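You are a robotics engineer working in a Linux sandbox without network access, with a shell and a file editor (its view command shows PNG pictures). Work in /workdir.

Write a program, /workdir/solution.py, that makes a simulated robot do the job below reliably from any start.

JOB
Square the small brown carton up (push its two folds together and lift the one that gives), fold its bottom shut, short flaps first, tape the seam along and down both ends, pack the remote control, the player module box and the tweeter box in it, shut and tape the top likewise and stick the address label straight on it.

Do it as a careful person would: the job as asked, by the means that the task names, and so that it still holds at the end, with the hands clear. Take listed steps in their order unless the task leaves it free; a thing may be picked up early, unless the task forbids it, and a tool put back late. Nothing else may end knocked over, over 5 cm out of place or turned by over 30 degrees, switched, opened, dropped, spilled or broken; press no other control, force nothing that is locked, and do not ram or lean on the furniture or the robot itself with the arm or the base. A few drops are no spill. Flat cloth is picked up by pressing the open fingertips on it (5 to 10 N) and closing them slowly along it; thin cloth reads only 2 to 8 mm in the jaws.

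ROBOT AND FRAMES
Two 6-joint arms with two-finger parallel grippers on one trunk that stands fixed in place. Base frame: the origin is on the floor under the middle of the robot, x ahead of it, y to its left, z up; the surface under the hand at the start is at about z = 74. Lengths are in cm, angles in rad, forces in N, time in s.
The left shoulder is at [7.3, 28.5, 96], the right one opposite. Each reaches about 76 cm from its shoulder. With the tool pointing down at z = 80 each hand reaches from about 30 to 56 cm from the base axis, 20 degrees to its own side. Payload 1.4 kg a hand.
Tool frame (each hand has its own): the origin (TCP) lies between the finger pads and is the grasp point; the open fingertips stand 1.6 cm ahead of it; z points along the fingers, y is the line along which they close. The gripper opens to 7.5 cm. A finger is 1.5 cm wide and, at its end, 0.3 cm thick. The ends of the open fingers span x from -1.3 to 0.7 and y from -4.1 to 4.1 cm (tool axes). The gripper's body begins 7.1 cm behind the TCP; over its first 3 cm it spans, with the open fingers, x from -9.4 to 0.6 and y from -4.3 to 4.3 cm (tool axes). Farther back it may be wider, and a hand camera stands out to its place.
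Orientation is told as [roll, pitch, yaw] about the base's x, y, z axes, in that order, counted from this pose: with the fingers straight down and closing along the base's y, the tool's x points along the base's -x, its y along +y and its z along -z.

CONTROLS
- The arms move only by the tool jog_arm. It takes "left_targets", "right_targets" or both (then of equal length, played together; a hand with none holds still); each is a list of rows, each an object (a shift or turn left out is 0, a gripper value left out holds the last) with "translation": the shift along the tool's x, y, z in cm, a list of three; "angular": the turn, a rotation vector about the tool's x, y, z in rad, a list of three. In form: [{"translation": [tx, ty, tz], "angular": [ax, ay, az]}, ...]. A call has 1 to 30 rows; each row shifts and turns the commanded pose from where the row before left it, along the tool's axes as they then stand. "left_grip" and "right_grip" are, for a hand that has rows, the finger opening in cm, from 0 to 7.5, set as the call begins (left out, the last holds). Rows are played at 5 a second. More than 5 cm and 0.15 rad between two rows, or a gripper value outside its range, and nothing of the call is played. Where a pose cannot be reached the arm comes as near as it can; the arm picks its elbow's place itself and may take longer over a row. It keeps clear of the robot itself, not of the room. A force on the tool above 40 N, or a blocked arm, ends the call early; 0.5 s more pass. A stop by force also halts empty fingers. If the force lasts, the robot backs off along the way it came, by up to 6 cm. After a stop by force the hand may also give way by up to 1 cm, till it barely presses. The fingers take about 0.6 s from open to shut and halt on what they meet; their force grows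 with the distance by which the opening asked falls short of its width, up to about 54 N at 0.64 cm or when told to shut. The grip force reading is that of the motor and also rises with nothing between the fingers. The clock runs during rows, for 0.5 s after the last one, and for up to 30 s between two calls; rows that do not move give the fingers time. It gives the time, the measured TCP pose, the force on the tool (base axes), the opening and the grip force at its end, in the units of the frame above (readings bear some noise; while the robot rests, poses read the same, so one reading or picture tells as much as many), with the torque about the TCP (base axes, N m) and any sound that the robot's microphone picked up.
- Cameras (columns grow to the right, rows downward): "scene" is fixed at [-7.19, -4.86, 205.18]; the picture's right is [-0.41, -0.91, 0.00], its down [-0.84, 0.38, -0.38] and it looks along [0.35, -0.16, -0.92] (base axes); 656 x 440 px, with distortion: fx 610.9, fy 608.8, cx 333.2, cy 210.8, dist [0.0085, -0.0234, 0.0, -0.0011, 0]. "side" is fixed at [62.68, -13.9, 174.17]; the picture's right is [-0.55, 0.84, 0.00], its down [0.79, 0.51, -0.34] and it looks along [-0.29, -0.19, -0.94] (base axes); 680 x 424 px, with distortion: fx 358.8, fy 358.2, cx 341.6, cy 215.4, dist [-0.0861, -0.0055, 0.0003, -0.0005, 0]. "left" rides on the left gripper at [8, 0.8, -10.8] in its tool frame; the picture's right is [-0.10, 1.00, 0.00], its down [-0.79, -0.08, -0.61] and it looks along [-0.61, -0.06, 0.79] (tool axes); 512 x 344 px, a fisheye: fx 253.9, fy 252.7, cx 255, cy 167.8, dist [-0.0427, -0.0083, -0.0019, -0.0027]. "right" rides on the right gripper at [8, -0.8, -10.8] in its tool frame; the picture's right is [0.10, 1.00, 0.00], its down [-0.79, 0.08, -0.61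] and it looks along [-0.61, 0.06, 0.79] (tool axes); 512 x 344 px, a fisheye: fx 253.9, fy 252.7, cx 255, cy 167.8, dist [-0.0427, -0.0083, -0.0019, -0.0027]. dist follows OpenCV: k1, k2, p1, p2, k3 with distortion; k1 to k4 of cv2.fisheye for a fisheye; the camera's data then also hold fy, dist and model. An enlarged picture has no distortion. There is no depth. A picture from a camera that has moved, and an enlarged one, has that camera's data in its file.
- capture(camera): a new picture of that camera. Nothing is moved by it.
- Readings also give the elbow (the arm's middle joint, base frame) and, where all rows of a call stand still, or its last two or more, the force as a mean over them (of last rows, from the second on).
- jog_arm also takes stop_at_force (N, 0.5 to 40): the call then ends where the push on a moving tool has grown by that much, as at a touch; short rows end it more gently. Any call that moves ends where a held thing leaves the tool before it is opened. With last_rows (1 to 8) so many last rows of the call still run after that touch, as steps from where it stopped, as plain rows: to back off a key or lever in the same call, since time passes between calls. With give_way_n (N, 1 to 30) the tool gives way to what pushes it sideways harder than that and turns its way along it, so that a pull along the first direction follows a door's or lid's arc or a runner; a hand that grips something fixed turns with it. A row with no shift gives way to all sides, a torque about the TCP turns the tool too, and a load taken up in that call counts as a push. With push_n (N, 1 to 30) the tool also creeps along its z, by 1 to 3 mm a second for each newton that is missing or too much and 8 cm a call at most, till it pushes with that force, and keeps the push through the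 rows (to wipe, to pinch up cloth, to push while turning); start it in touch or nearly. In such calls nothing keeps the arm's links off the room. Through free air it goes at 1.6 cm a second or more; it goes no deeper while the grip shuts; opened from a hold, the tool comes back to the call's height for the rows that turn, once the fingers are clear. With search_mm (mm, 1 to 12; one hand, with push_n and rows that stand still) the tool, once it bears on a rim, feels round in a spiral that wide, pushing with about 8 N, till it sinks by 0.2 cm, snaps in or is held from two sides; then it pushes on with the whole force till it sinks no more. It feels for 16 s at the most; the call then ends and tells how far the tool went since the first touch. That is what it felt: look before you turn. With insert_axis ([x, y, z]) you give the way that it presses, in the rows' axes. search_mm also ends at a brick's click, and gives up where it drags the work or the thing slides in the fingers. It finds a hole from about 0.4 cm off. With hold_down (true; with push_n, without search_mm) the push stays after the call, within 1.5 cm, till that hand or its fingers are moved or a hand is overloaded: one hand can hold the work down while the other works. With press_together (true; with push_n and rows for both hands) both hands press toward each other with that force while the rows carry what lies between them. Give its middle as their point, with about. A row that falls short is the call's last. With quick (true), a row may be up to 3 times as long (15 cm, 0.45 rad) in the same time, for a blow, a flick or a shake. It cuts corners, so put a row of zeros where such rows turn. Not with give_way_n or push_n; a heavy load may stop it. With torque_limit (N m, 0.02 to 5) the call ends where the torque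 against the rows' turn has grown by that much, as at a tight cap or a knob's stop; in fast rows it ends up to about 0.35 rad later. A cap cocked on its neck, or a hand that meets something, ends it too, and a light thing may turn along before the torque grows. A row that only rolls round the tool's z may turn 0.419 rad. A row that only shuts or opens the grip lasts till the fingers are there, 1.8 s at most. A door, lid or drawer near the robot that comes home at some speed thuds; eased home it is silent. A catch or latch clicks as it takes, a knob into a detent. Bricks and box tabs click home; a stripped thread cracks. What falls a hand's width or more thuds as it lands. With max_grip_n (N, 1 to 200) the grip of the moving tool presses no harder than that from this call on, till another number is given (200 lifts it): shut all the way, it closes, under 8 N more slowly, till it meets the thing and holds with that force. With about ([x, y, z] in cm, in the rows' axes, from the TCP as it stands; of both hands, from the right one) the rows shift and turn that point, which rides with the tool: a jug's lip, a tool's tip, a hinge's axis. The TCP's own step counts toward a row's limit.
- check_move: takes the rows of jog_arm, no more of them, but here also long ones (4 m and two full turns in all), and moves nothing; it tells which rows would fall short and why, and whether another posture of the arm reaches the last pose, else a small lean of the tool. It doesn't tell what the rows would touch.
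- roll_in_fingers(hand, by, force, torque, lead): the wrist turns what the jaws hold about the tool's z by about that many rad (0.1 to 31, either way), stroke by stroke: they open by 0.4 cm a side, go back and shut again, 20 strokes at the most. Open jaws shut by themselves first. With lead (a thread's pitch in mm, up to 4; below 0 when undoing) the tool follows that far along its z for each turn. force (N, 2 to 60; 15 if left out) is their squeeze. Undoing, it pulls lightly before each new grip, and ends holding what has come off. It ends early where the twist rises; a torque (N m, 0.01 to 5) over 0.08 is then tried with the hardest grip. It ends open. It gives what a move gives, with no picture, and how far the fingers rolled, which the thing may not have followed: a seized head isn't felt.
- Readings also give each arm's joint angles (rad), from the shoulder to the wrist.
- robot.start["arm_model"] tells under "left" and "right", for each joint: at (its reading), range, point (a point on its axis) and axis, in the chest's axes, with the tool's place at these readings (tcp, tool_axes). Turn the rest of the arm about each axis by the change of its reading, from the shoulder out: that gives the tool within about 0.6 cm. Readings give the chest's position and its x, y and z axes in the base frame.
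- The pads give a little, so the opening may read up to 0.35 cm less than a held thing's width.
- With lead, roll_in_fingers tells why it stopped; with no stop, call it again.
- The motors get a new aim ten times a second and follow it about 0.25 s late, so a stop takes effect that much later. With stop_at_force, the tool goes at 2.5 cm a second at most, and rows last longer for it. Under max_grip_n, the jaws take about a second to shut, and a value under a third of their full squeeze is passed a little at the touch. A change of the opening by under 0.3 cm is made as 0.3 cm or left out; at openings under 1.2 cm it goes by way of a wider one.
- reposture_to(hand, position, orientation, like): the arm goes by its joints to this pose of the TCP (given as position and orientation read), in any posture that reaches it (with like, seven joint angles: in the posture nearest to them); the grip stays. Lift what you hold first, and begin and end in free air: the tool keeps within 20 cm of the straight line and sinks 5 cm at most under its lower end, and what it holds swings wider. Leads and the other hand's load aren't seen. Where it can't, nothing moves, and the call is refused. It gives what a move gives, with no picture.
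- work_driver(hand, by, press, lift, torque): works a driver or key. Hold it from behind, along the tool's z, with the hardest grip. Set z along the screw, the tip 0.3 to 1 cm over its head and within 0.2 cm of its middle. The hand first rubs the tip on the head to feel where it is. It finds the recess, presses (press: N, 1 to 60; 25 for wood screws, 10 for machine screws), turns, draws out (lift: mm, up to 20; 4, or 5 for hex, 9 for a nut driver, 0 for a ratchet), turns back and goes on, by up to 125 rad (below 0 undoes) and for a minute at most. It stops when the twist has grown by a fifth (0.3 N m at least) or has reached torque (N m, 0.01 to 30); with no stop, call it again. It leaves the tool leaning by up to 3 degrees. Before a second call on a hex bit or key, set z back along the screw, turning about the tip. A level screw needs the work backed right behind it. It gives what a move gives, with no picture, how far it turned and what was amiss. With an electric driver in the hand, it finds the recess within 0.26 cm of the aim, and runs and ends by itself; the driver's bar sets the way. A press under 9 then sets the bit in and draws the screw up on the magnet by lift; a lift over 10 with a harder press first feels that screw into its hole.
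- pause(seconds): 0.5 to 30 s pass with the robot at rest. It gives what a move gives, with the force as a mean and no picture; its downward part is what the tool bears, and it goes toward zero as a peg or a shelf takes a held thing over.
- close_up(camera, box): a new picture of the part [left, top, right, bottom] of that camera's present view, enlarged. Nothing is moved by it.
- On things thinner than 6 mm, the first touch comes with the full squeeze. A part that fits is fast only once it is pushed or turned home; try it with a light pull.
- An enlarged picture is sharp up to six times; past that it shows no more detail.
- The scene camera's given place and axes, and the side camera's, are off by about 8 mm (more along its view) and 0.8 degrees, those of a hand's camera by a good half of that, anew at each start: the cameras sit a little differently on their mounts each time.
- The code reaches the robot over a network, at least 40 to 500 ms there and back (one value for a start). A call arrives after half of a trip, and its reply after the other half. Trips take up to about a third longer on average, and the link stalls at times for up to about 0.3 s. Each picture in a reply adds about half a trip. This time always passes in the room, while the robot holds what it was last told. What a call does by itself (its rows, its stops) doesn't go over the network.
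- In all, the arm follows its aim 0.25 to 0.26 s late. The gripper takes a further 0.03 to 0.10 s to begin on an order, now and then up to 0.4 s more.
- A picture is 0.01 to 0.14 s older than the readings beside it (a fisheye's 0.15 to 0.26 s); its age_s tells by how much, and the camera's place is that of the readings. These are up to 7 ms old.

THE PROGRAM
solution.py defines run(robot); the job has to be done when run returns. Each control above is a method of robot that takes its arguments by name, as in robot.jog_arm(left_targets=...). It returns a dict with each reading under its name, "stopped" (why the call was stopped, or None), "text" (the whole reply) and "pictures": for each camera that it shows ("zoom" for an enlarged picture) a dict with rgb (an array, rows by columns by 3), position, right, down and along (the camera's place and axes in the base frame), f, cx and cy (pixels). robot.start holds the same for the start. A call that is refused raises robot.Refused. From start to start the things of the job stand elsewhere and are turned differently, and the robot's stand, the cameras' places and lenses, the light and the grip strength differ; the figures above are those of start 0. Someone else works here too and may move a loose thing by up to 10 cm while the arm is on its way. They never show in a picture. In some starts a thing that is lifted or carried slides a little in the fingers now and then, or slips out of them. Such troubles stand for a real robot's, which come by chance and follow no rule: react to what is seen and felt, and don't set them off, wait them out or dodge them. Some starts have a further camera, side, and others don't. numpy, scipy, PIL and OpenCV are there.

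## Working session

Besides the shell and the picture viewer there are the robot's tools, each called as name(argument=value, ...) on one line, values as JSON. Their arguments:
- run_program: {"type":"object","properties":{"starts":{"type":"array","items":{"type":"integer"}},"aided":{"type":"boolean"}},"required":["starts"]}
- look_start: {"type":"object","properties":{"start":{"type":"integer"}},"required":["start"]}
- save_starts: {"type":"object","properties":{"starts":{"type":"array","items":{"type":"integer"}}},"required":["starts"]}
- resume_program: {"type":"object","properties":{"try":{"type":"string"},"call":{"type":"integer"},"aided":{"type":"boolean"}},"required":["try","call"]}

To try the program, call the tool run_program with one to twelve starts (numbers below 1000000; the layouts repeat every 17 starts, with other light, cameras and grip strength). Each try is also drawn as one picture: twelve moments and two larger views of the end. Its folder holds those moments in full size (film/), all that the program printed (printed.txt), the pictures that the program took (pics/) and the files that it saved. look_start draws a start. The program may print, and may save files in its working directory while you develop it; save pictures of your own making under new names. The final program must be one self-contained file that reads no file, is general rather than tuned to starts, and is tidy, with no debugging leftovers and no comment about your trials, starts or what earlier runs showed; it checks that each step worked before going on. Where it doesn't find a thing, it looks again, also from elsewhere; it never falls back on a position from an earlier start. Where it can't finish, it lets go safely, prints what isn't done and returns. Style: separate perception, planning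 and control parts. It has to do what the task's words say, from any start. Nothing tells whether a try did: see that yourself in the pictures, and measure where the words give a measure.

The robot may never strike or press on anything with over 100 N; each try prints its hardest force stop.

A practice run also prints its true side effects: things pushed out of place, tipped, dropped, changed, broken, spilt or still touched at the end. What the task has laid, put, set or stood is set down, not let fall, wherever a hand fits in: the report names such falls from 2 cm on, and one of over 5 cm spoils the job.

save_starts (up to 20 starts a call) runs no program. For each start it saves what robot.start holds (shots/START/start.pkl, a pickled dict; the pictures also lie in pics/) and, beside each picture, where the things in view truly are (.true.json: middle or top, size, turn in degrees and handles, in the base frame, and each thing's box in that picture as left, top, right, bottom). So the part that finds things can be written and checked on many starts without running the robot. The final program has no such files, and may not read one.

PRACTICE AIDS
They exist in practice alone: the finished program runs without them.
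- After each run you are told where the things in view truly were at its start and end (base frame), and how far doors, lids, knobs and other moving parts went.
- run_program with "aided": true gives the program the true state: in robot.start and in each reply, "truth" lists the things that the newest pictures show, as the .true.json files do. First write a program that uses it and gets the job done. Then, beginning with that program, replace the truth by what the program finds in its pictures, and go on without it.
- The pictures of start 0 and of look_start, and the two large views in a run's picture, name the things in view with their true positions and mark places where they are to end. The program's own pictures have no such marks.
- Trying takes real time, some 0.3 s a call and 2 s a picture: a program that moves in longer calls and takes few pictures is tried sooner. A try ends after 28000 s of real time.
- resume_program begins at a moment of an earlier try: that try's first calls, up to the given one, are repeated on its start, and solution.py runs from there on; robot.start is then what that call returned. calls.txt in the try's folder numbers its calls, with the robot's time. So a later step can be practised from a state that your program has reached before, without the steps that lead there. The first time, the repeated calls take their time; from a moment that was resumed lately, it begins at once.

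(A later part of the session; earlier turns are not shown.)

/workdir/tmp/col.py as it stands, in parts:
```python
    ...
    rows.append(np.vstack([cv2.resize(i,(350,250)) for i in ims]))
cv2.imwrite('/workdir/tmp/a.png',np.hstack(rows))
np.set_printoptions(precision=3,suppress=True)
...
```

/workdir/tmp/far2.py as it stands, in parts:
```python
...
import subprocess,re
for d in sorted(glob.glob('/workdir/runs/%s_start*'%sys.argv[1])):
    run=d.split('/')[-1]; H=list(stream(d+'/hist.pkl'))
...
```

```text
truly, at the start (base frame, cm): remote control middle [44.6, -6.1, 74.9], turned 78.0 degrees; small brown carton inside top [34.0, -22.9, 81.3], turned -165.0 degrees; player module box middle [53.2, 6.9, 75.4], turned 43.0 degrees; tweeter box middle [56.1, -20.3, 75.8], turned 43.0 degrees; address label middle [67.5, -22.5, 81.5], turned -108.0 degrees; small brown carton back top flap middle [23.8, -38.7, 75.1], turned to 0.0 degrees (shut 90.0, open 0.0); small brown carton front top flap middle [37.3, -35.0, 74.2], turned to 0.0 degrees (shut 90.0, open 0.0); small brown carton left top flap middle [40.1, -33.9, 74.8], turned to 0.0 degrees (shut 90.0, open 0.0); small brown carton back wall middle [21.6, -30.6, 75.1], turned to 178.0 degrees (shut 90.0, open 0.0); small brown carton right top flap middle [20.8, -39.1, 74.4], turned to -0.0 degrees (shut 90.0, open 0.0); small brown carton left wall middle [38.0, -26.1, 74.8], turned to 2.0 degrees (shut 90.0, open 0.0); small brown carton back bottom flap middle [19.4, -22.5, 75.1], turned to 0.0 degrees (shut 90.0, open 0.0); small brown carton front bottom flap middle [32.9, -18.9, 74.2], turned to 0.0 degrees (shut 90.0, open 0.0); small brown carton left bottom flap middle [35.9, -18.4, 74.8], turned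 to 0.0 degrees (shut 90.0, open 0.0); carton leaflet middle [52.1, -55.7, 87.3], turned -130.0 degrees; red tape gun middle [7.1, -57.1, 76.9], turned -50.0 degrees
truly, at the end (base frame, cm): small brown carton middle [40.7, -17.9, 79.0], turned -92.0 degrees; address label middle [29.5, -18.1, 84.0], turned -3.0 degrees; small brown carton back top flap middle [29.9, -17.8, 83.8], turned to 90.3 degrees (shut 90.0, open 0.0); small brown carton right top flap middle [33.2, -24.4, 83.4], turned to 90.0 degrees (shut 90.0, open 0.0); small brown carton left top flap middle [33.8, -11.2, 83.4], turned to 90.0 degrees (shut 90.0, open 0.0); small brown carton back wall middle [26.3, -17.7, 79.0], turned to 91.4 degrees (shut 90.0, open 0.0); small brown carton front top flap middle [37.1, -17.7, 83.8], turned to 90.3 degrees (shut 90.0, open 0.0); small brown carton right wall middle [33.1, -28.0, 79.0], turned to 88.6 degrees (shut 90.0, open 0.0); small brown carton left wall middle [33.8, -7.6, 79.0], turned to 88.6 degrees (shut 90.0, open 0.0); small brown carton back bottom flap middle [29.9, -17.8, 74.2], turned to 90.0 degrees (shut 90.0, open 0.0)
truly, parts that move: small brown carton back top flap turns from 90 (shut) to 0 (open) degrees: 0 at the start, -12.3 to 90.4 on the way, 90.3 at the end; small brown carton front top flap turns from 90 (shut) to 0 (open) degrees: 0 at the start, -0.4 to 90.4 on the way, 90.3 at the end; small brown carton left top flap turns from 90 (shut) to 0 (open) degrees: 0 at the start, 0 to 120.6 on the way, 90 at the end; small brown carton back wall turns from 90 (shut) to 0 (open) degrees: 178 at the start, 45 to 178 on the way, 91.4 at the end; small brown carton right top flap turns from 90 (shut) to 0 (open) degrees: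 -0 at the start, -0.1 to 107.6 on the way, 90 at the end; small brown carton left wall turns from 90 (shut) to 0 (open) degrees: 2 at the start, 2 to 135 on the way, 88.6 at the end; small brown carton back bottom flap turns from 90 (shut) to 0 (open) degrees: 0 at the start, -10.7 to 90.4 on the way, 90 at the end; small brown carton front bottom flap turns from 90 (shut) to 0 (open) degrees: 0 at the start, -0.3 to 90.3 on the way, 90 at the end

start 304: the program ran to its end; ended at 1812 s after 979 calls; force stops 0; side effects: none; picture: runs/082_start304/film.png
truly, at the start (base frame, cm): small brown carton middle [25.0, -25.4, 74.2], turned -127.0 degrees; remote control middle [37.1, -13.5, 74.9], turned -136.0 degrees; small brown carton inside top [21.7, -22.8, 81.3], turned -127.0 degrees; player module box middle [29.7, -3.7, 75.4], turned -137.0 degrees; tweeter box middle [42.3, -5.2, 75.8], turned -125.0 degrees; address label middle [49.8, -10.9, 81.5], turned -142.0 degrees; small brown carton back top flap middle [23.3, -41.6, 75.1], turned to 0.0 degrees (shut 90.0, open 0.0); small brown carton front top flap middle [31.7, -30.4, 74.2], turned to 0.0 degrees (shut 90.0, open 0.0); small brown carton left top flap middle [33.2, -27.8, 74.8], turned to 0.0 degrees (shut 90.0, open 0.0); carton leaflet middle [31.6, -58.6, 87.3], turned -139.0 degrees; small brown carton back wall middle [16.6, -36.6, 75.1], turned to 178.0 degrees (shut 90.0, open 0.0); small brown carton left wall middle [26.8, -23.0, 74.8], turned to 2.0 degrees (shut 90.0, open 0.0); small brown carton left bottom flap middle [20.5, -18.2, 74.8], turned to 0.0 degrees (shut 90.0, open 0.0); small brown carton front bottom flap middle [18.3, -20.3, 74.2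], turned to 0.0 degrees (shut 90.0, open 0.0); small brown carton back bottom flap middle [9.9, -31.5, 75.1], turned to 0.0 degrees (shut 90.0, open 0.0); label feeder middle [51.8, -13.5, 77.7], turned -142.0 degrees
truly, at the end (base frame, cm): small brown carton middle [41.4, -24.4, 79.0], turned -93.0 degrees; address label middle [30.8, -24.0, 84.0], turned 179.0 degrees; small brown carton back top flap middle [30.6, -24.0, 83.8], turned to 90.3 degrees (shut 90.0, open 0.0); small brown carton right top flap middle [33.8, -30.7, 83.4], turned to 90.0 degrees (shut 90.0, open 0.0); small brown carton back wall middle [27.1, -23.8, 79.0], turned to 90.9 degrees (shut 90.0, open 0.0); small brown carton left top flap middle [34.7, -17.5, 83.4], turned to 90.0 degrees (shut 90.0, open 0.0); small brown carton front top flap middle [37.9, -24.2, 83.8], turned to 90.3 degrees (shut 90.0, open 0.0); small brown carton right wall middle [33.7, -34.2, 79.0], turned to 89.1 degrees (shut 90.0, open 0.0); small brown carton left wall middle [34.8, -13.9, 79.0], turned to 89.1 degrees (shut 90.0, open 0.0); carton leaflet middle [31.6, -58.6, 87.3], turned -139.0 degrees; label feeder middle [51.8, -13.5, 77.7], turned -142.0 degrees; red tape gun middle [-3.4, -52.8, 76.9], turned -2.0 degrees
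truly, parts that move: small brown carton back top flap turns from 90 (shut) to 0 (open) degrees: 0 at the start, -10.4 to 90.3 on the way, 90.3 at the end; small brown carton front top flap turns from 90 (shut) to 0 (open) degrees: 0 at the start, -1 to 90.4 on the way, 90.3 at the end; small brown carton left top flap turns from 90 (shut) to 0 (open) degrees: 0 at the start, 0 to 117.5 on the way, 90 at the end; small brown carton back wall turns from 90 (shut) to 0 (open) degrees: 178 at the start, 45 to 178 on the way, 90.9 at the end; small brown carton left wall turns from 90 (shut) to 0 (open) degrees: 2 at the start, 2 to 135 on the way, 89.1 at the end; small brown carton left bottom flap turns from 90 (shut) to 0 (open) degrees: 0 at the start, 0 to 131.3 on the way, 89.7 at the end; small brown carton front bottom flap turns from 90 (shut) to 0 (open) degrees: 0 at the start, -0.6 to 90.4 on the way, 90 at the end; small brown carton back bottom flap turns from 90 (shut) to 0 (open) degrees: 0 at the start, -6.5 to 90.4 on the way, 90 at the end

start 305: the program ran to its end; ended at 1611 s after 953 calls; force stops 1, the hardest at 40 N; side effects: none; picture: runs/082_start305/film.png
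truly, at the start (base frame, cm): remote control middle [40.1, -1.9, 74.9], turned 40.0 degrees; small brown carton inside top [34.9, -20.3, 81.3], turned -136.0 degrees; player module box middle [53.9, 10.1, 75.4], turned 80.0 degrees; tweeter box middle [48.0, 0.9, 75.8], turned 153.0 degrees; address label middle [60.7, -3.6, 81.5], turned -117.0 degrees; small brown carton front top flap middle [43.6, -29.3, 74.2], turned to 0.0 degrees (shut 90.0, open 0.0); small brown carton left top flap middle [45.5, -26.9, 74.8], turned to 0.0 degrees (shut 90.0, open 0.0); carton leaflet middle [51.7, -44.9, 87.3], turned -139.0 degrees; small brown carton left wall middle [39.9, -21.2, 74.8], turned to 2.0 degrees (shut 90.0, open 0.0); small brown carton back top flap middle [33.6, -39.1, 75.1], turned to 0.0 degrees (shut 90.0, open 0.0); small brown carton back wall middle [27.8, -33.1, 75.1], turned to 178.0 degrees (shut 90.0, open 0.0); small brown carton left bottom flap middle [34.4, -15.5, 74.8], turned to 0.0 degrees (shut 90.0, open 0.0); small brown carton front bottom flap middle [31.9, -17.3, 74.2], turned to 0.0 degrees (shut 90.0, open 0.0); small brown carton back bottom flap middle [21.9, -27.1, 75.1], turned to 0.0 degrees (shut 90.0, open 0.0); label feeder middle [63.6, -5.1, 77.7], turned -117.0 degrees; red tape gun middle [5.5, -47.1, 76.9], turned -27.0 degrees
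truly, at the end (base frame, cm): small brown carton middle [46.9, -13.5, 79.0], turned -90.0 degrees; address label middle [36.1, -13.6, 84.0], turned -179.0 degrees; small brown carton back top flap middle [36.1, -14.0, 83.8], turned to 90.3 degrees (shut 90.0, open 0.0); small brown carton right top flap middle [39.6, -20.4, 83.4], turned to 90.0 degrees (shut 90.0, open 0.0); small brown carton front top flap middle [43.4, -13.5, 83.8], turned to 90.3 degrees (shut 90.0, open 0.0); small brown carton back wall middle [32.6, -14.0, 79.0], turned to 92.3 degrees (shut 90.0, open 0.0); small brown carton left top flap middle [39.9, -7.1, 83.4], turned to 90.0 degrees (shut 90.0, open 0.0); small brown carton right wall middle [39.8, -23.9, 79.0], turned to 87.7 degrees (shut 90.0, open 0.0); small brown carton left wall middle [39.7, -3.6, 79.0], turned to 87.7 degrees (shut 90.0, open 0.0); carton leaflet middle [51.7, -44.9, 87.3], turned -139.0 degrees; label feeder middle [63.6, -5.1, 77.7], turned -117.0 degrees
truly, parts that move: small brown carton front top flap turns from 90 (shut) to 0 (open) degrees: 0 at the start, 0 to 90.4 on the way, 90.3 at the end; small brown carton left top flap turns from 90 (shut) to 0 (open) degrees: 0 at the start, 0 to 120.2 on the way, 90 at the end; small brown carton left wall turns from 90 (shut) to 0 (open) degrees: 2 at the start, 2 to 135 on the way, 87.7 at the end; small brown carton back top flap turns from 90 (shut) to 0 (open) degrees: 0 at the start, -12.8 to 90.4 on the way, 90.3 at the end; small brown carton back wall turns from 90 (shut) to 0 (open) degrees: 178 at the start, 45 to 178 on the way, 92.3 at the end; small brown carton left bottom flap turns from 90 (shut) to 0 (open) degrees: 0 at the start,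 0 to 129.3 on the way, 89.7 at the end; small brown carton front bottom flap turns from 90 (shut) to 0 (open) degrees: 0 at the start, -0.6 to 90.4 on the way, 90 at the end; small brown carton back bottom flap turns from 90 (shut) to 0 (open) degrees: 0 at the start, -12 to 90.4 on the way, 90 at the end

start 306: the program ran to its end; ended at 1511 s after 955 calls; force stops 0; side effects: none; picture: runs/082_start306/film.png
truly, at the start (base frame, cm): remote control middle [52.7, -26.6, 74.9], turned 166.0 degrees; small brown carton inside top [25.0, -18.8, 81.3], turned -108.0 degrees; player module box middle [52.0, -10.0, 75.4], turned 14.0 degrees; tweeter box middle [40.9, -7.2, 75.8], turned -176.0 degrees; address label middle [69.0, -8.2, 81.5], turned -141.0 degrees; small brown carton left bottom flap middle [22.3, -14.7, 74.8], turned to 0.0 degrees (shut 90.0, open 0.0); small brown carton left wall middle [29.9, -17.2, 74.8], turned to 2.0 degrees (shut 90.0, open 0.0); small brown carton front bottom flap middle [21.0, -17.5, 74.2], turned to 0.0 degrees (shut 90.0, open 0.0); small brown carton back top flap middle [32.6, -36.0, 75.1], turned to 0.0 degrees (shut 90.0, open 0.0); small brown carton back wall middle [24.6, -33.4, 75.1], turned to 178.0 degrees (shut 90.0, open 0.0); small brown carton left top flap middle [37.5, -19.7, 74.8], turned to 0.0 degrees (shut 90.0, open 0.0); small brown carton front top flap middle [36.9, -22.7, 74.2], turned to 0.0 degrees (shut 90.0, open 0.0); small brown carton back bottom flap middle [16.6, -30.7, 75.1], turned to 0.0 degrees (shut 90.0, open 0.0); carton leaflet middle [56.1, -52.1, 87.3], turned -128.0 degrees; red tape gun middle [14.3, -51.4, 76.9], turned -26.0 degrees
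truly, at the end (base frame, cm): small brown carton middle [47.2, -17.1, 79.0], turned -96.0 degrees; address label middle [43.4, -16.8, 84.0], turned 175.0 degrees; small brown carton right top flap middle [39.4, -23.0, 83.4], turned to 90.0 degrees (shut 90.0, open 0.0); small brown carton back top flap middle [36.5, -16.1, 83.8], turned to 90.3 degrees (shut 90.0, open 0.0); small brown carton front top flap middle [43.7, -16.8, 83.8], turned to 90.3 degrees (shut 90.0, open 0.0); small brown carton right wall middle [39.1, -26.6, 79.0], turned to 89.8 degrees (shut 90.0, open 0.0); small brown carton back wall middle [32.9, -15.7, 79.0], turned to 90.2 degrees (shut 90.0, open 0.0); small brown carton left top flap middle [40.7, -9.8, 83.4], turned to 90.0 degrees (shut 90.0, open 0.0); small brown carton left wall middle [41.1, -6.3, 79.0], turned to 89.8 degrees (shut 90.0, open 0.0); carton leaflet middle [56.1, -52.1, 87.3], turned -128.0 degrees; red tape gun middle [14.0, -53.7, 76.9], turned -10.0 degrees
truly, parts that move: small brown carton left bottom flap turns from 90 (shut) to 0 (open) degrees: 0 at the start, 0 to 123.8 on the way, 89.7 at the end; small brown carton left wall turns from 90 (shut) to 0 (open) degrees: 2 at the start, 2 to 135 on the way, 89.8 at the end; small brown carton front bottom flap turns from 90 (shut) to 0 (open) degrees: 0 at the start, -0.9 to 90.4 on the way, 90 at the end; small brown carton back top flap turns from 90 (shut) to 0 (open) degrees: 0 at the start, -12.3 to 90.3 on the way, 90.3 at the end; small brown carton back wall turns from 90 (shut) to 0 (open) degrees: 178 at the start, 45 to 178 on the way, 90.2 at the end; small brown carton left top flap turns from 90 (shut) to 0 (open) degrees: 0 at the start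, 0 to 116.2 on the way, 90 at the end; small brown carton front top flap turns from 90 (shut) to 0 (open) degrees: 0 at the start, -0.7 to 90.3 on the way, 90.3 at the end; small brown carton back bottom flap turns from 90 (shut) to 0 (open) degrees: 0 at the start, -10.8 to 90.4 on the way, 90 at the end

start 307: the program ran to its end; ended at 1508 s after 949 calls; force stops 0; side effects: none; picture: runs/082_start307/film.png
truly, at the start (base frame, cm): remote control middle [50.0, -16.0, 74.9], turned -176.0 degrees; small brown carton inside top [29.7, -10.9, 81.3], turned -137.0 degrees; player module box middle [51.9, 10.0, 75.4], turned -178.0 degrees; tweeter box middle [55.0, -4.6, 75.8], turned 89.0 degrees; address label middle [65.9, -10.6, 81.5], turned -131.0 degrees; small brown carton back top flap middle [28.1, -29.6, 75.1], turned to 0.0 degrees (shut 90.0, open 0.0); small brown carton back wall middle [22.4, -23.5, 75.1], turned to 178.0 degrees (shut 90.0, open 0.0); small brown carton left bottom flap middle [29.4, -6.1, 74.8], turned to 0.0 degrees (shut 90.0, open 0.0); small brown carton front top flap middle [38.3, -20.1, 74.2], turned to 0.0 degrees (shut 90.0, open 0.0); small brown carton left top flap middle [40.3, -17.7, 74.8], turned to 0.0 degrees (shut 90.0, open 0.0); small brown carton front bottom flap middle [26.9, -7.8, 74.2], turned to 0.0 degrees (shut 90.0, open 0.0); small brown carton left wall middle [34.8, -11.9, 74.8], turned to 2.0 degrees (shut 90.0, open 0.0); small brown carton back bottom flap middle [16.7, -17.4, 75.1], turned to 0.0 degrees (shut 90.0, open 0.0); carton leaflet middle [52.9, -49.6, 87.3], turned -133.0 degrees
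truly, at the end (base frame, cm): small brown carton middle [47.1, -13.9, 79.0], turned -92.0 degrees; address label middle [36.3, -13.6, 84.0], turned 180.0 degrees; small brown carton back top flap middle [36.3, -13.7, 83.8], turned to 90.3 degrees (shut 90.0, open 0.0); small brown carton right top flap middle [39.7, -20.3, 83.4], turned to 90.0 degrees (shut 90.0, open 0.0); small brown carton front top flap middle [43.5, -13.8, 83.8], turned to 90.3 degrees (shut 90.0, open 0.0); small brown carton back wall middle [32.7, -13.6, 79.0], turned to 90.5 degrees (shut 90.0, open 0.0); small brown carton left top flap middle [40.1, -7.1, 83.4], turned to 90.0 degrees (shut 90.0, open 0.0); small brown carton right wall middle [39.6, -23.9, 79.0], turned to 89.5 degrees (shut 90.0, open 0.0); small brown carton left wall middle [40.2, -3.5, 79.0], turned to 89.5 degrees (shut 90.0, open 0.0); carton leaflet middle [52.9, -49.6, 87.3], turned -133.0 degrees
truly, parts that move: small brown carton back top flap turns from 90 (shut) to 0 (open) degrees: 0 at the start, -12.5 to 90.4 on the way, 90.3 at the end; small brown carton back wall turns from 90 (shut) to 0 (open) degrees: 178 at the start, 45 to 178 on the way, 90.5 at the end; small brown carton left bottom flap turns from 90 (shut) to 0 (open) degrees: 0 at the start, 0 to 121 on the way, 89.7 at the end; small brown carton front top flap turns from 90 (shut) to 0 (open) degrees: 0 at the start, -0.8 to 90.4 on the way, 90.3 at the end; small brown carton left top flap turns from 90 (shut) to 0 (open) degrees: 0 at the start, 0 to 117.1 on the way, 90 at the end; small brown carton front bottom flap turns from 90 (shut) to 0 (open) degrees: 0 at the start, -0.6 to 90.3 on the way, 90 at the end; small brown carton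 left wall turns from 90 (shut) to 0 (open) degrees: 2 at the start, 2 to 135 on the way, 89.5 at the end; small brown carton back bottom flap turns from 90 (shut) to 0 (open) degrees: 0 at the start, -11.8 to 90.4 on the way, 90 at the end

start 308: the program ran to its end; ended at 1273 s after 968 calls; force stops 0; side effects: none; picture: runs/082_start308/film.png
truly, at the start (base frame, cm): small brown carton middle [25.4, 3.5, 74.2], turned -82.0 degrees; remote control middle [48.9, 15.4, 74.9], turned 88.0 degrees; small brown carton inside top [21.2, 2.8, 81.3], turned -82.0 degrees; player module box middle [38.6, 40.5, 75.4], turned 109.0 degrees; tweeter box middle [31.4, 21.9, 75.8], turned 38.0 degrees; address label middle [48.4, 37.5, 81.5], turned -86.0 degrees; small brown carton left wall middle [25.0, 6.4, 74.8], turned to 2.0 degrees (shut 90.0, open 0.0); small brown carton left top flap middle [32.9, 7.6, 74.8], turned to 0.0 degrees (shut 90.0, open 0.0); small brown carton front top flap middle [33.7, 4.7, 74.2], turned to 0.0 degrees (shut 90.0, open 0.0); small brown carton left bottom flap middle [17.1, 5.3, 74.8], turned to 0.0 degrees (shut 90.0, open 0.0); small brown carton front bottom flap middle [17.1, 2.2, 74.2], turned to 0.0 degrees (shut 90.0, open 0.0); small brown carton back wall middle [27.4, -10.4, 75.1], turned to 178.0 degrees (shut 90.0, open 0.0); small brown carton back top flap middle [35.7, -9.2, 75.1], turned to 0.0 degrees (shut 90.0, open 0.0); small brown carton back bottom flap middle [19.2, -11.6, 75.1], turned to 0.0 degrees (shut 90.0, open 0.0); small brown carton right wall middle [27.9, -13.4, 74.4], turned to 2.0 degrees (shut 90.0, open 0.0); small brown carton right top flap middle [35.8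, -12.2, 74.4], turned to -0.0 degrees (shut 90.0, open 0.0)
truly, at the end (base frame, cm): small brown carton middle [47.2, -13.9, 79.0], turned -91.0 degrees; address label middle [36.9, -13.3, 84.0], turned 179.0 degrees; small brown carton back top flap middle [36.4, -13.8, 83.8], turned to 90.3 degrees (shut 90.0, open 0.0); small brown carton right top flap middle [40.0, -20.4, 83.4], turned to 90.0 degrees (shut 90.0, open 0.0); small brown carton front top flap middle [43.7, -13.8, 83.8], turned to 90.3 degrees (shut 90.0, open 0.0); small brown carton back wall middle [32.9, -13.7, 79.0], turned to 90.3 degrees (shut 90.0, open 0.0); small brown carton left top flap middle [40.2, -7.2, 83.4], turned to 90.0 degrees (shut 90.0, open 0.0); small brown carton right wall middle [39.9, -24.0, 79.0], turned to 89.7 degrees (shut 90.0, open 0.0); small brown carton left wall middle [40.2, -3.6, 79.0], turned to 89.7 degrees (shut 90.0, open 0.0); red tape gun middle [23.8, -47.5, 76.9], turned 34.0 degrees; carton leaflet middle [68.9, -9.2, 87.3], turned -97.0 degrees
truly, parts that move: small brown carton left wall turns from 90 (shut) to 0 (open) degrees: 2 at the start, 2 to 135 on the way, 89.7 at the end; small brown carton left top flap turns from 90 (shut) to 0 (open) degrees: 0 at the start, 0 to 114.3 on the way, 90 at the end; small brown carton front top flap turns from 90 (shut) to 0 (open) degrees: 0 at the start, -0.2 to 90.4 on the way, 90.3 at the end; small brown carton left bottom flap turns from 90 (shut) to 0 (open) degrees: 0 at the start, 0 to 125 on the way, 89.7 at the end; small brown carton front bottom flap turns from 90 (shut) to 0 (open) degrees: 0 at the start, -0.1 to 90.4 on the way, 90 at the end; small brown carton back wall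 turns from 90 (shut) to 0 (open) degrees: 178 at the start, 45 to 178 on the way, 90.3 at the end; small brown carton back top flap turns from 90 (shut) to 0 (open) degrees: 0 at the start, -12.5 to 90.3 on the way, 90.3 at the end; small brown carton back bottom flap turns from 90 (shut) to 0 (open) degrees: 0 at the start, -12.2 to 90.3 on the way, 90 at the end

start 309: the program ran to its end; ended at 1313 s after 975 calls; force stops 0; side effects: none; picture: runs/082_start309/film.png
truly, at the start (base frame, cm): remote control middle [50.2, -2.2, 74.9], turned 154.0 degrees; small brown carton inside top [28.0, -27.2, 81.3], turned -128.0 degrees; player module box middle [51.6, -24.2, 75.4], turned -39.0 degrees; tweeter box middle [37.8, -10.8, 75.8], turned -35.0 degrees; address label middle [62.4, -16.8, 81.5], turned -120.0 degrees; small brown carton back wall middle [22.8, -40.8, 75.1], turned to 178.0 degrees (shut 90.0, open 0.0); small brown carton left wall middle [33.1, -27.3, 74.8], turned to 2.0 degrees (shut 90.0, open 0.0); small brown carton back bottom flap middle [16.1, -35.7, 75.1], turned to 0.0 degrees (shut 90.0, open 0.0); small brown carton back top flap middle [29.4, -45.9, 75.1], turned to 0.0 degrees (shut 90.0, open 0.0); small brown carton front bottom flap middle [24.7, -24.6, 74.2], turned to 0.0 degrees (shut 90.0, open 0.0); small brown carton right wall middle [20.9, -43.2, 74.4], turned to 2.0 degrees (shut 90.0, open 0.0); small brown carton left bottom flap middle [26.8, -22.5, 74.8], turned to 0.0 degrees (shut 90.0, open 0.0); small brown carton front top flap middle [37.9, -34.8, 74.2], turned to 0.0 degrees (shut 90.0, open 0.0); small brown carton left top flap middle [39.5, -32.2, 74.8], turned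 to 0.0 degrees (shut 90.0, open 0.0); small brown carton right bottom flap middle [14.6, -38.3, 74.4], turned to -0.0 degrees (shut 90.0, open 0.0); small brown carton right top flap middle [27.3, -48.1, 74.4], turned to -0.0 degrees (shut 90.0, open 0.0)
truly, at the end (base frame, cm): small brown carton middle [48.2, -25.6, 79.0], turned -97.0 degrees; address label middle [38.0, -24.0, 84.0], turned 175.0 degrees; small brown carton back top flap middle [37.4, -24.3, 83.8], turned to 90.3 degrees (shut 90.0, open 0.0); small brown carton right top flap middle [40.2, -31.3, 83.4], turned to 90.0 degrees (shut 90.0, open 0.0); small brown carton front top flap middle [44.6, -25.1, 83.8], turned to 90.3 degrees (shut 90.0, open 0.0); small brown carton back wall middle [33.9, -23.9, 79.0], turned to 90.6 degrees (shut 90.0, open 0.0); small brown carton left top flap middle [41.9, -18.2, 83.4], turned to 90.0 degrees (shut 90.0, open 0.0); small brown carton right wall middle [39.8, -34.8, 79.0], turned to 89.4 degrees (shut 90.0, open 0.0); small brown carton left wall middle [42.3, -14.6, 79.0], turned to 89.4 degrees (shut 90.0, open 0.0); label feeder middle [65.2, -18.5, 77.7], turned -120.0 degrees; carton leaflet middle [55.6, -58.2, 87.3], turned -134.0 degrees
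truly, parts that move: small brown carton back wall turns from 90 (shut) to 0 (open) degrees: 178 at the start, 45 to 178 on the way, 90.6 at the end; small brown carton left wall turns from 90 (shut) to 0 (open) degrees: 2 at the start, 2 to 135 on the way, 89.4 at the end; small brown carton back bottom flap turns from 90 (shut) to 0 (open) degrees: 0 at the start, -9.8 to 90.3 on the way, 90 at the end; small brown carton back top flap turns from 90 (shut) to 0 (open) degrees: 0 at the start, -11.5 to 90.3 on the way, 90.3 at the end; small brown carton front bottom flap turns from 90 (shut) to 0 (open) degrees: 0 at the start, -1.4 to 90.4 on the way, 90 at the end; small brown carton right wall turns from 90 (shut) to 0 (open) degrees: 2 at the start, 2 to 135 on the way, 89.4 at the end; small brown carton left bottom flap turns from 90 (shut) to 0 (open) degrees: 0 at the start, 0 to 130.6 on the way, 89.7 at the end; small brown carton front top flap turns from 90 (shut) to 0 (open) degrees: 0 at the start, -0.9 to 90.4 on the way, 90.3 at the end

start 310: the program ran to its end; ended at 1368 s after 961 calls; force stops 0; side effects: none; picture: runs/082_start310/film.png
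truly, at the start (base frame, cm): small brown carton middle [39.6, -22.9, 74.2], turned -128.0 degrees; remote control middle [50.0, 3.1, 74.9], turned -156.0 degrees; small brown carton inside top [36.3, -20.4, 81.3], turned -128.0 degrees; player module box middle [59.2, 7.9, 75.4], turned -39.0 degrees; tweeter box middle [36.0, -0.9, 75.8], turned -93.0 degrees; address label middle [64.8, -4.7, 81.5], turned -103.0 degrees; small brown carton back bottom flap middle [24.5, -28.9, 75.1], turned to 0.0 degrees (shut 90.0, open 0.0); small brown carton back wall middle [31.1, -34.0, 75.1], turned to 178.0 degrees (shut 90.0, open 0.0); small brown carton front bottom flap middle [33.0, -17.8, 74.2], turned to 0.0 degrees (shut 90.0, open 0.0); small brown carton left bottom flap middle [35.2, -15.7, 74.8], turned to 0.0 degrees (shut 90.0, open 0.0); small brown carton left wall middle [41.5, -20.6, 74.8], turned to 2.0 degrees (shut 90.0, open 0.0); small brown carton back top flap middle [37.8, -39.1, 75.1], turned to 0.0 degrees (shut 90.0, open 0.0); small brown carton front top flap middle [46.3, -28.1, 74.2], turned to 0.0 degrees (shut 90.0, open 0.0); small brown carton left top flap middle [47.8, -25.4, 74.8], turned to 0.0 degrees (shut 90.0, open 0.0); carton leaflet middle [58.2, -46.1, 87.3], turned -136.0 degrees; label feeder middle [68.0, -5.4, 77.7], turned -103.0 degrees
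truly, at the end (base frame, cm): small brown carton middle [45.1, -22.5, 79.0], turned -96.0 degrees; address label middle [34.1, -20.9, 84.0], turned 174.0 degrees; small brown carton back top flap middle [34.4, -21.4, 83.8], turned to 90.3 degrees (shut 90.0, open 0.0); small brown carton right top flap middle [37.2, -28.3, 83.4], turned to 90.0 degrees (shut 90.0, open 0.0); small brown carton back wall middle [30.8, -21.0, 79.0], turned to 90.5 degrees (shut 90.0, open 0.0); small brown carton left top flap middle [38.7, -15.2, 83.4], turned to 90.0 degrees (shut 90.0, open 0.0); small brown carton front top flap middle [41.6, -22.1, 83.8], turned to 90.3 degrees (shut 90.0, open 0.0); small brown carton right wall middle [36.8, -31.9, 79.0], turned to 89.5 degrees (shut 90.0, open 0.0); small brown carton left wall middle [39.1, -11.6, 79.0], turned to 89.5 degrees (shut 90.0, open 0.0); carton leaflet middle [58.2, -46.1, 87.3], turned -136.0 degrees; red tape gun middle [10.8, -56.1, 76.9], turned -5.0 degrees
truly, parts that move: small brown carton back bottom flap turns from 90 (shut) to 0 (open) degrees: 0 at the start, -10 to 90.4 on the way, 90 at the end; small brown carton back wall turns from 90 (shut) to 0 (open) degrees: 178 at the start, 45 to 178 on the way, 90.5 at the end; small brown carton front bottom flap turns from 90 (shut) to 0 (open) degrees: 0 at the start, -1.2 to 90.4 on the way, 90 at the end; small brown carton left bottom flap turns from 90 (shut) to 0 (open) degrees: 0 at the start, -0.2 to 126.4 on the way, 89.7 at the end; small brown carton left wall turns from 90 (shut) to 0 (open) degrees: 2 at the start, 2 to 135 on the way, 89.5 at the end; small brown carton back top flap turns from 90 (shut) to 0 (open) degrees: 0 at the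 start, -11.5 to 90.4 on the way, 90.3 at the end; small brown carton front top flap turns from 90 (shut) to 0 (open) degrees: 0 at the start, 0 to 90.4 on the way, 90.3 at the end; small brown carton left top flap turns from 90 (shut) to 0 (open) degrees: 0 at the start, 0 to 113.5 on the way, 90 at the end

start 311: the program ran to its end; ended at 1590 s after 985 calls; force stops 0; side effects: none; picture: runs/082_start311/film.png
truly, at the start (base frame, cm): remote control middle [47.7, -1.6, 74.9], turned 30.0 degrees; small brown carton inside top [29.1, -7.1, 81.3], turned -149.0 degrees; player module box middle [47.4, 18.5, 75.4], turned -122.0 degrees; tweeter box middle [51.8, 6.8, 75.8], turned -21.0 degrees; address label middle [66.7, 1.8, 81.5], turned -153.0 degrees; small brown carton left wall middle [33.9, -9.1, 74.8], turned to 2.0 degrees (shut 90.0, open 0.0); small brown carton left top flap middle [38.0, -16.0, 74.8], turned to 0.0 degrees (shut 90.0, open 0.0); small brown carton front top flap middle [35.6, -17.8, 74.2], turned to 0.0 degrees (shut 90.0, open 0.0); small brown carton back wall middle [19.3, -17.9, 75.1], turned to 178.0 degrees (shut 90.0, open 0.0); small brown carton back top flap middle [23.7, -25.1, 75.1], turned to 0.0 degrees (shut 90.0, open 0.0); small brown carton left bottom flap middle [29.7, -2.3, 74.8], turned to 0.0 degrees (shut 90.0, open 0.0); small brown carton front bottom flap middle [27.0, -3.5, 74.2], turned to 0.0 degrees (shut 90.0, open 0.0); small brown carton back bottom flap middle [15.0, -10.7, 75.1], turned to 0.0 degrees (shut 90.0, open 0.0); carton leaflet middle [50.0, -35.8, 87.3], turned -128.0 degrees
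truly, at the end (base frame, cm): small brown carton middle [45.1, -9.5, 79.0], turned -87.0 degrees; address label middle [41.1, -9.7, 84.0], turned -179.0 degrees; small brown carton back top flap middle [34.3, -10.1, 83.8], turned to 90.3 degrees (shut 90.0, open 0.0); small brown carton right top flap middle [38.2, -16.5, 83.4], turned to 90.0 degrees (shut 90.0, open 0.0); small brown carton front top flap middle [41.5, -9.7, 83.8], turned to 90.3 degrees (shut 90.0, open 0.0); small brown carton back wall middle [30.7, -10.3, 79.0], turned to 90.2 degrees (shut 90.0, open 0.0); small brown carton left top flap middle [37.5, -3.3, 83.4], turned to 90.0 degrees (shut 90.0, open 0.0); small brown carton right wall middle [38.4, -20.1, 79.0], turned to 89.8 degrees (shut 90.0, open 0.0); small brown carton left wall middle [37.3, 0.3, 79.0], turned to 89.8 degrees (shut 90.0, open 0.0); carton leaflet middle [50.0, -35.8, 87.3], turned -128.0 degrees
truly, parts that move: small brown carton left wall turns from 90 (shut) to 0 (open) degrees: 2 at the start, 2 to 135 on the way, 89.8 at the end; small brown carton left top flap turns from 90 (shut) to 0 (open) degrees: 0 at the start, 0 to 119.5 on the way, 90 at the end; small brown carton front top flap turns from 90 (shut) to 0 (open) degrees: 0 at the start, -0.3 to 90.4 on the way, 90.3 at the end; small brown carton back wall turns from 90 (shut) to 0 (open) degrees: 178 at the start, 45 to 178 on the way, 90.2 at the end; small brown carton back top flap turns from 90 (shut) to 0 (open) degrees: 0 at the start, -12.5 to 90.3 on the way, 90.3 at the end; small brown carton left bottom flap turns from 90 (shut) to 0 (open) degrees: 0 at the start, 0 to 129.6 on the way, 89.7 at the end; small brown carton front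 bottom flap turns from 90 (shut) to 0 (open) degrees: 0 at the start, -1.2 to 90.4 on the way, 90 at the end; small brown carton back bottom flap turns from 90 (shut) to 0 (open) degrees: 0 at the start, -7.6 to 90.4 on the way, 90 at the end
```

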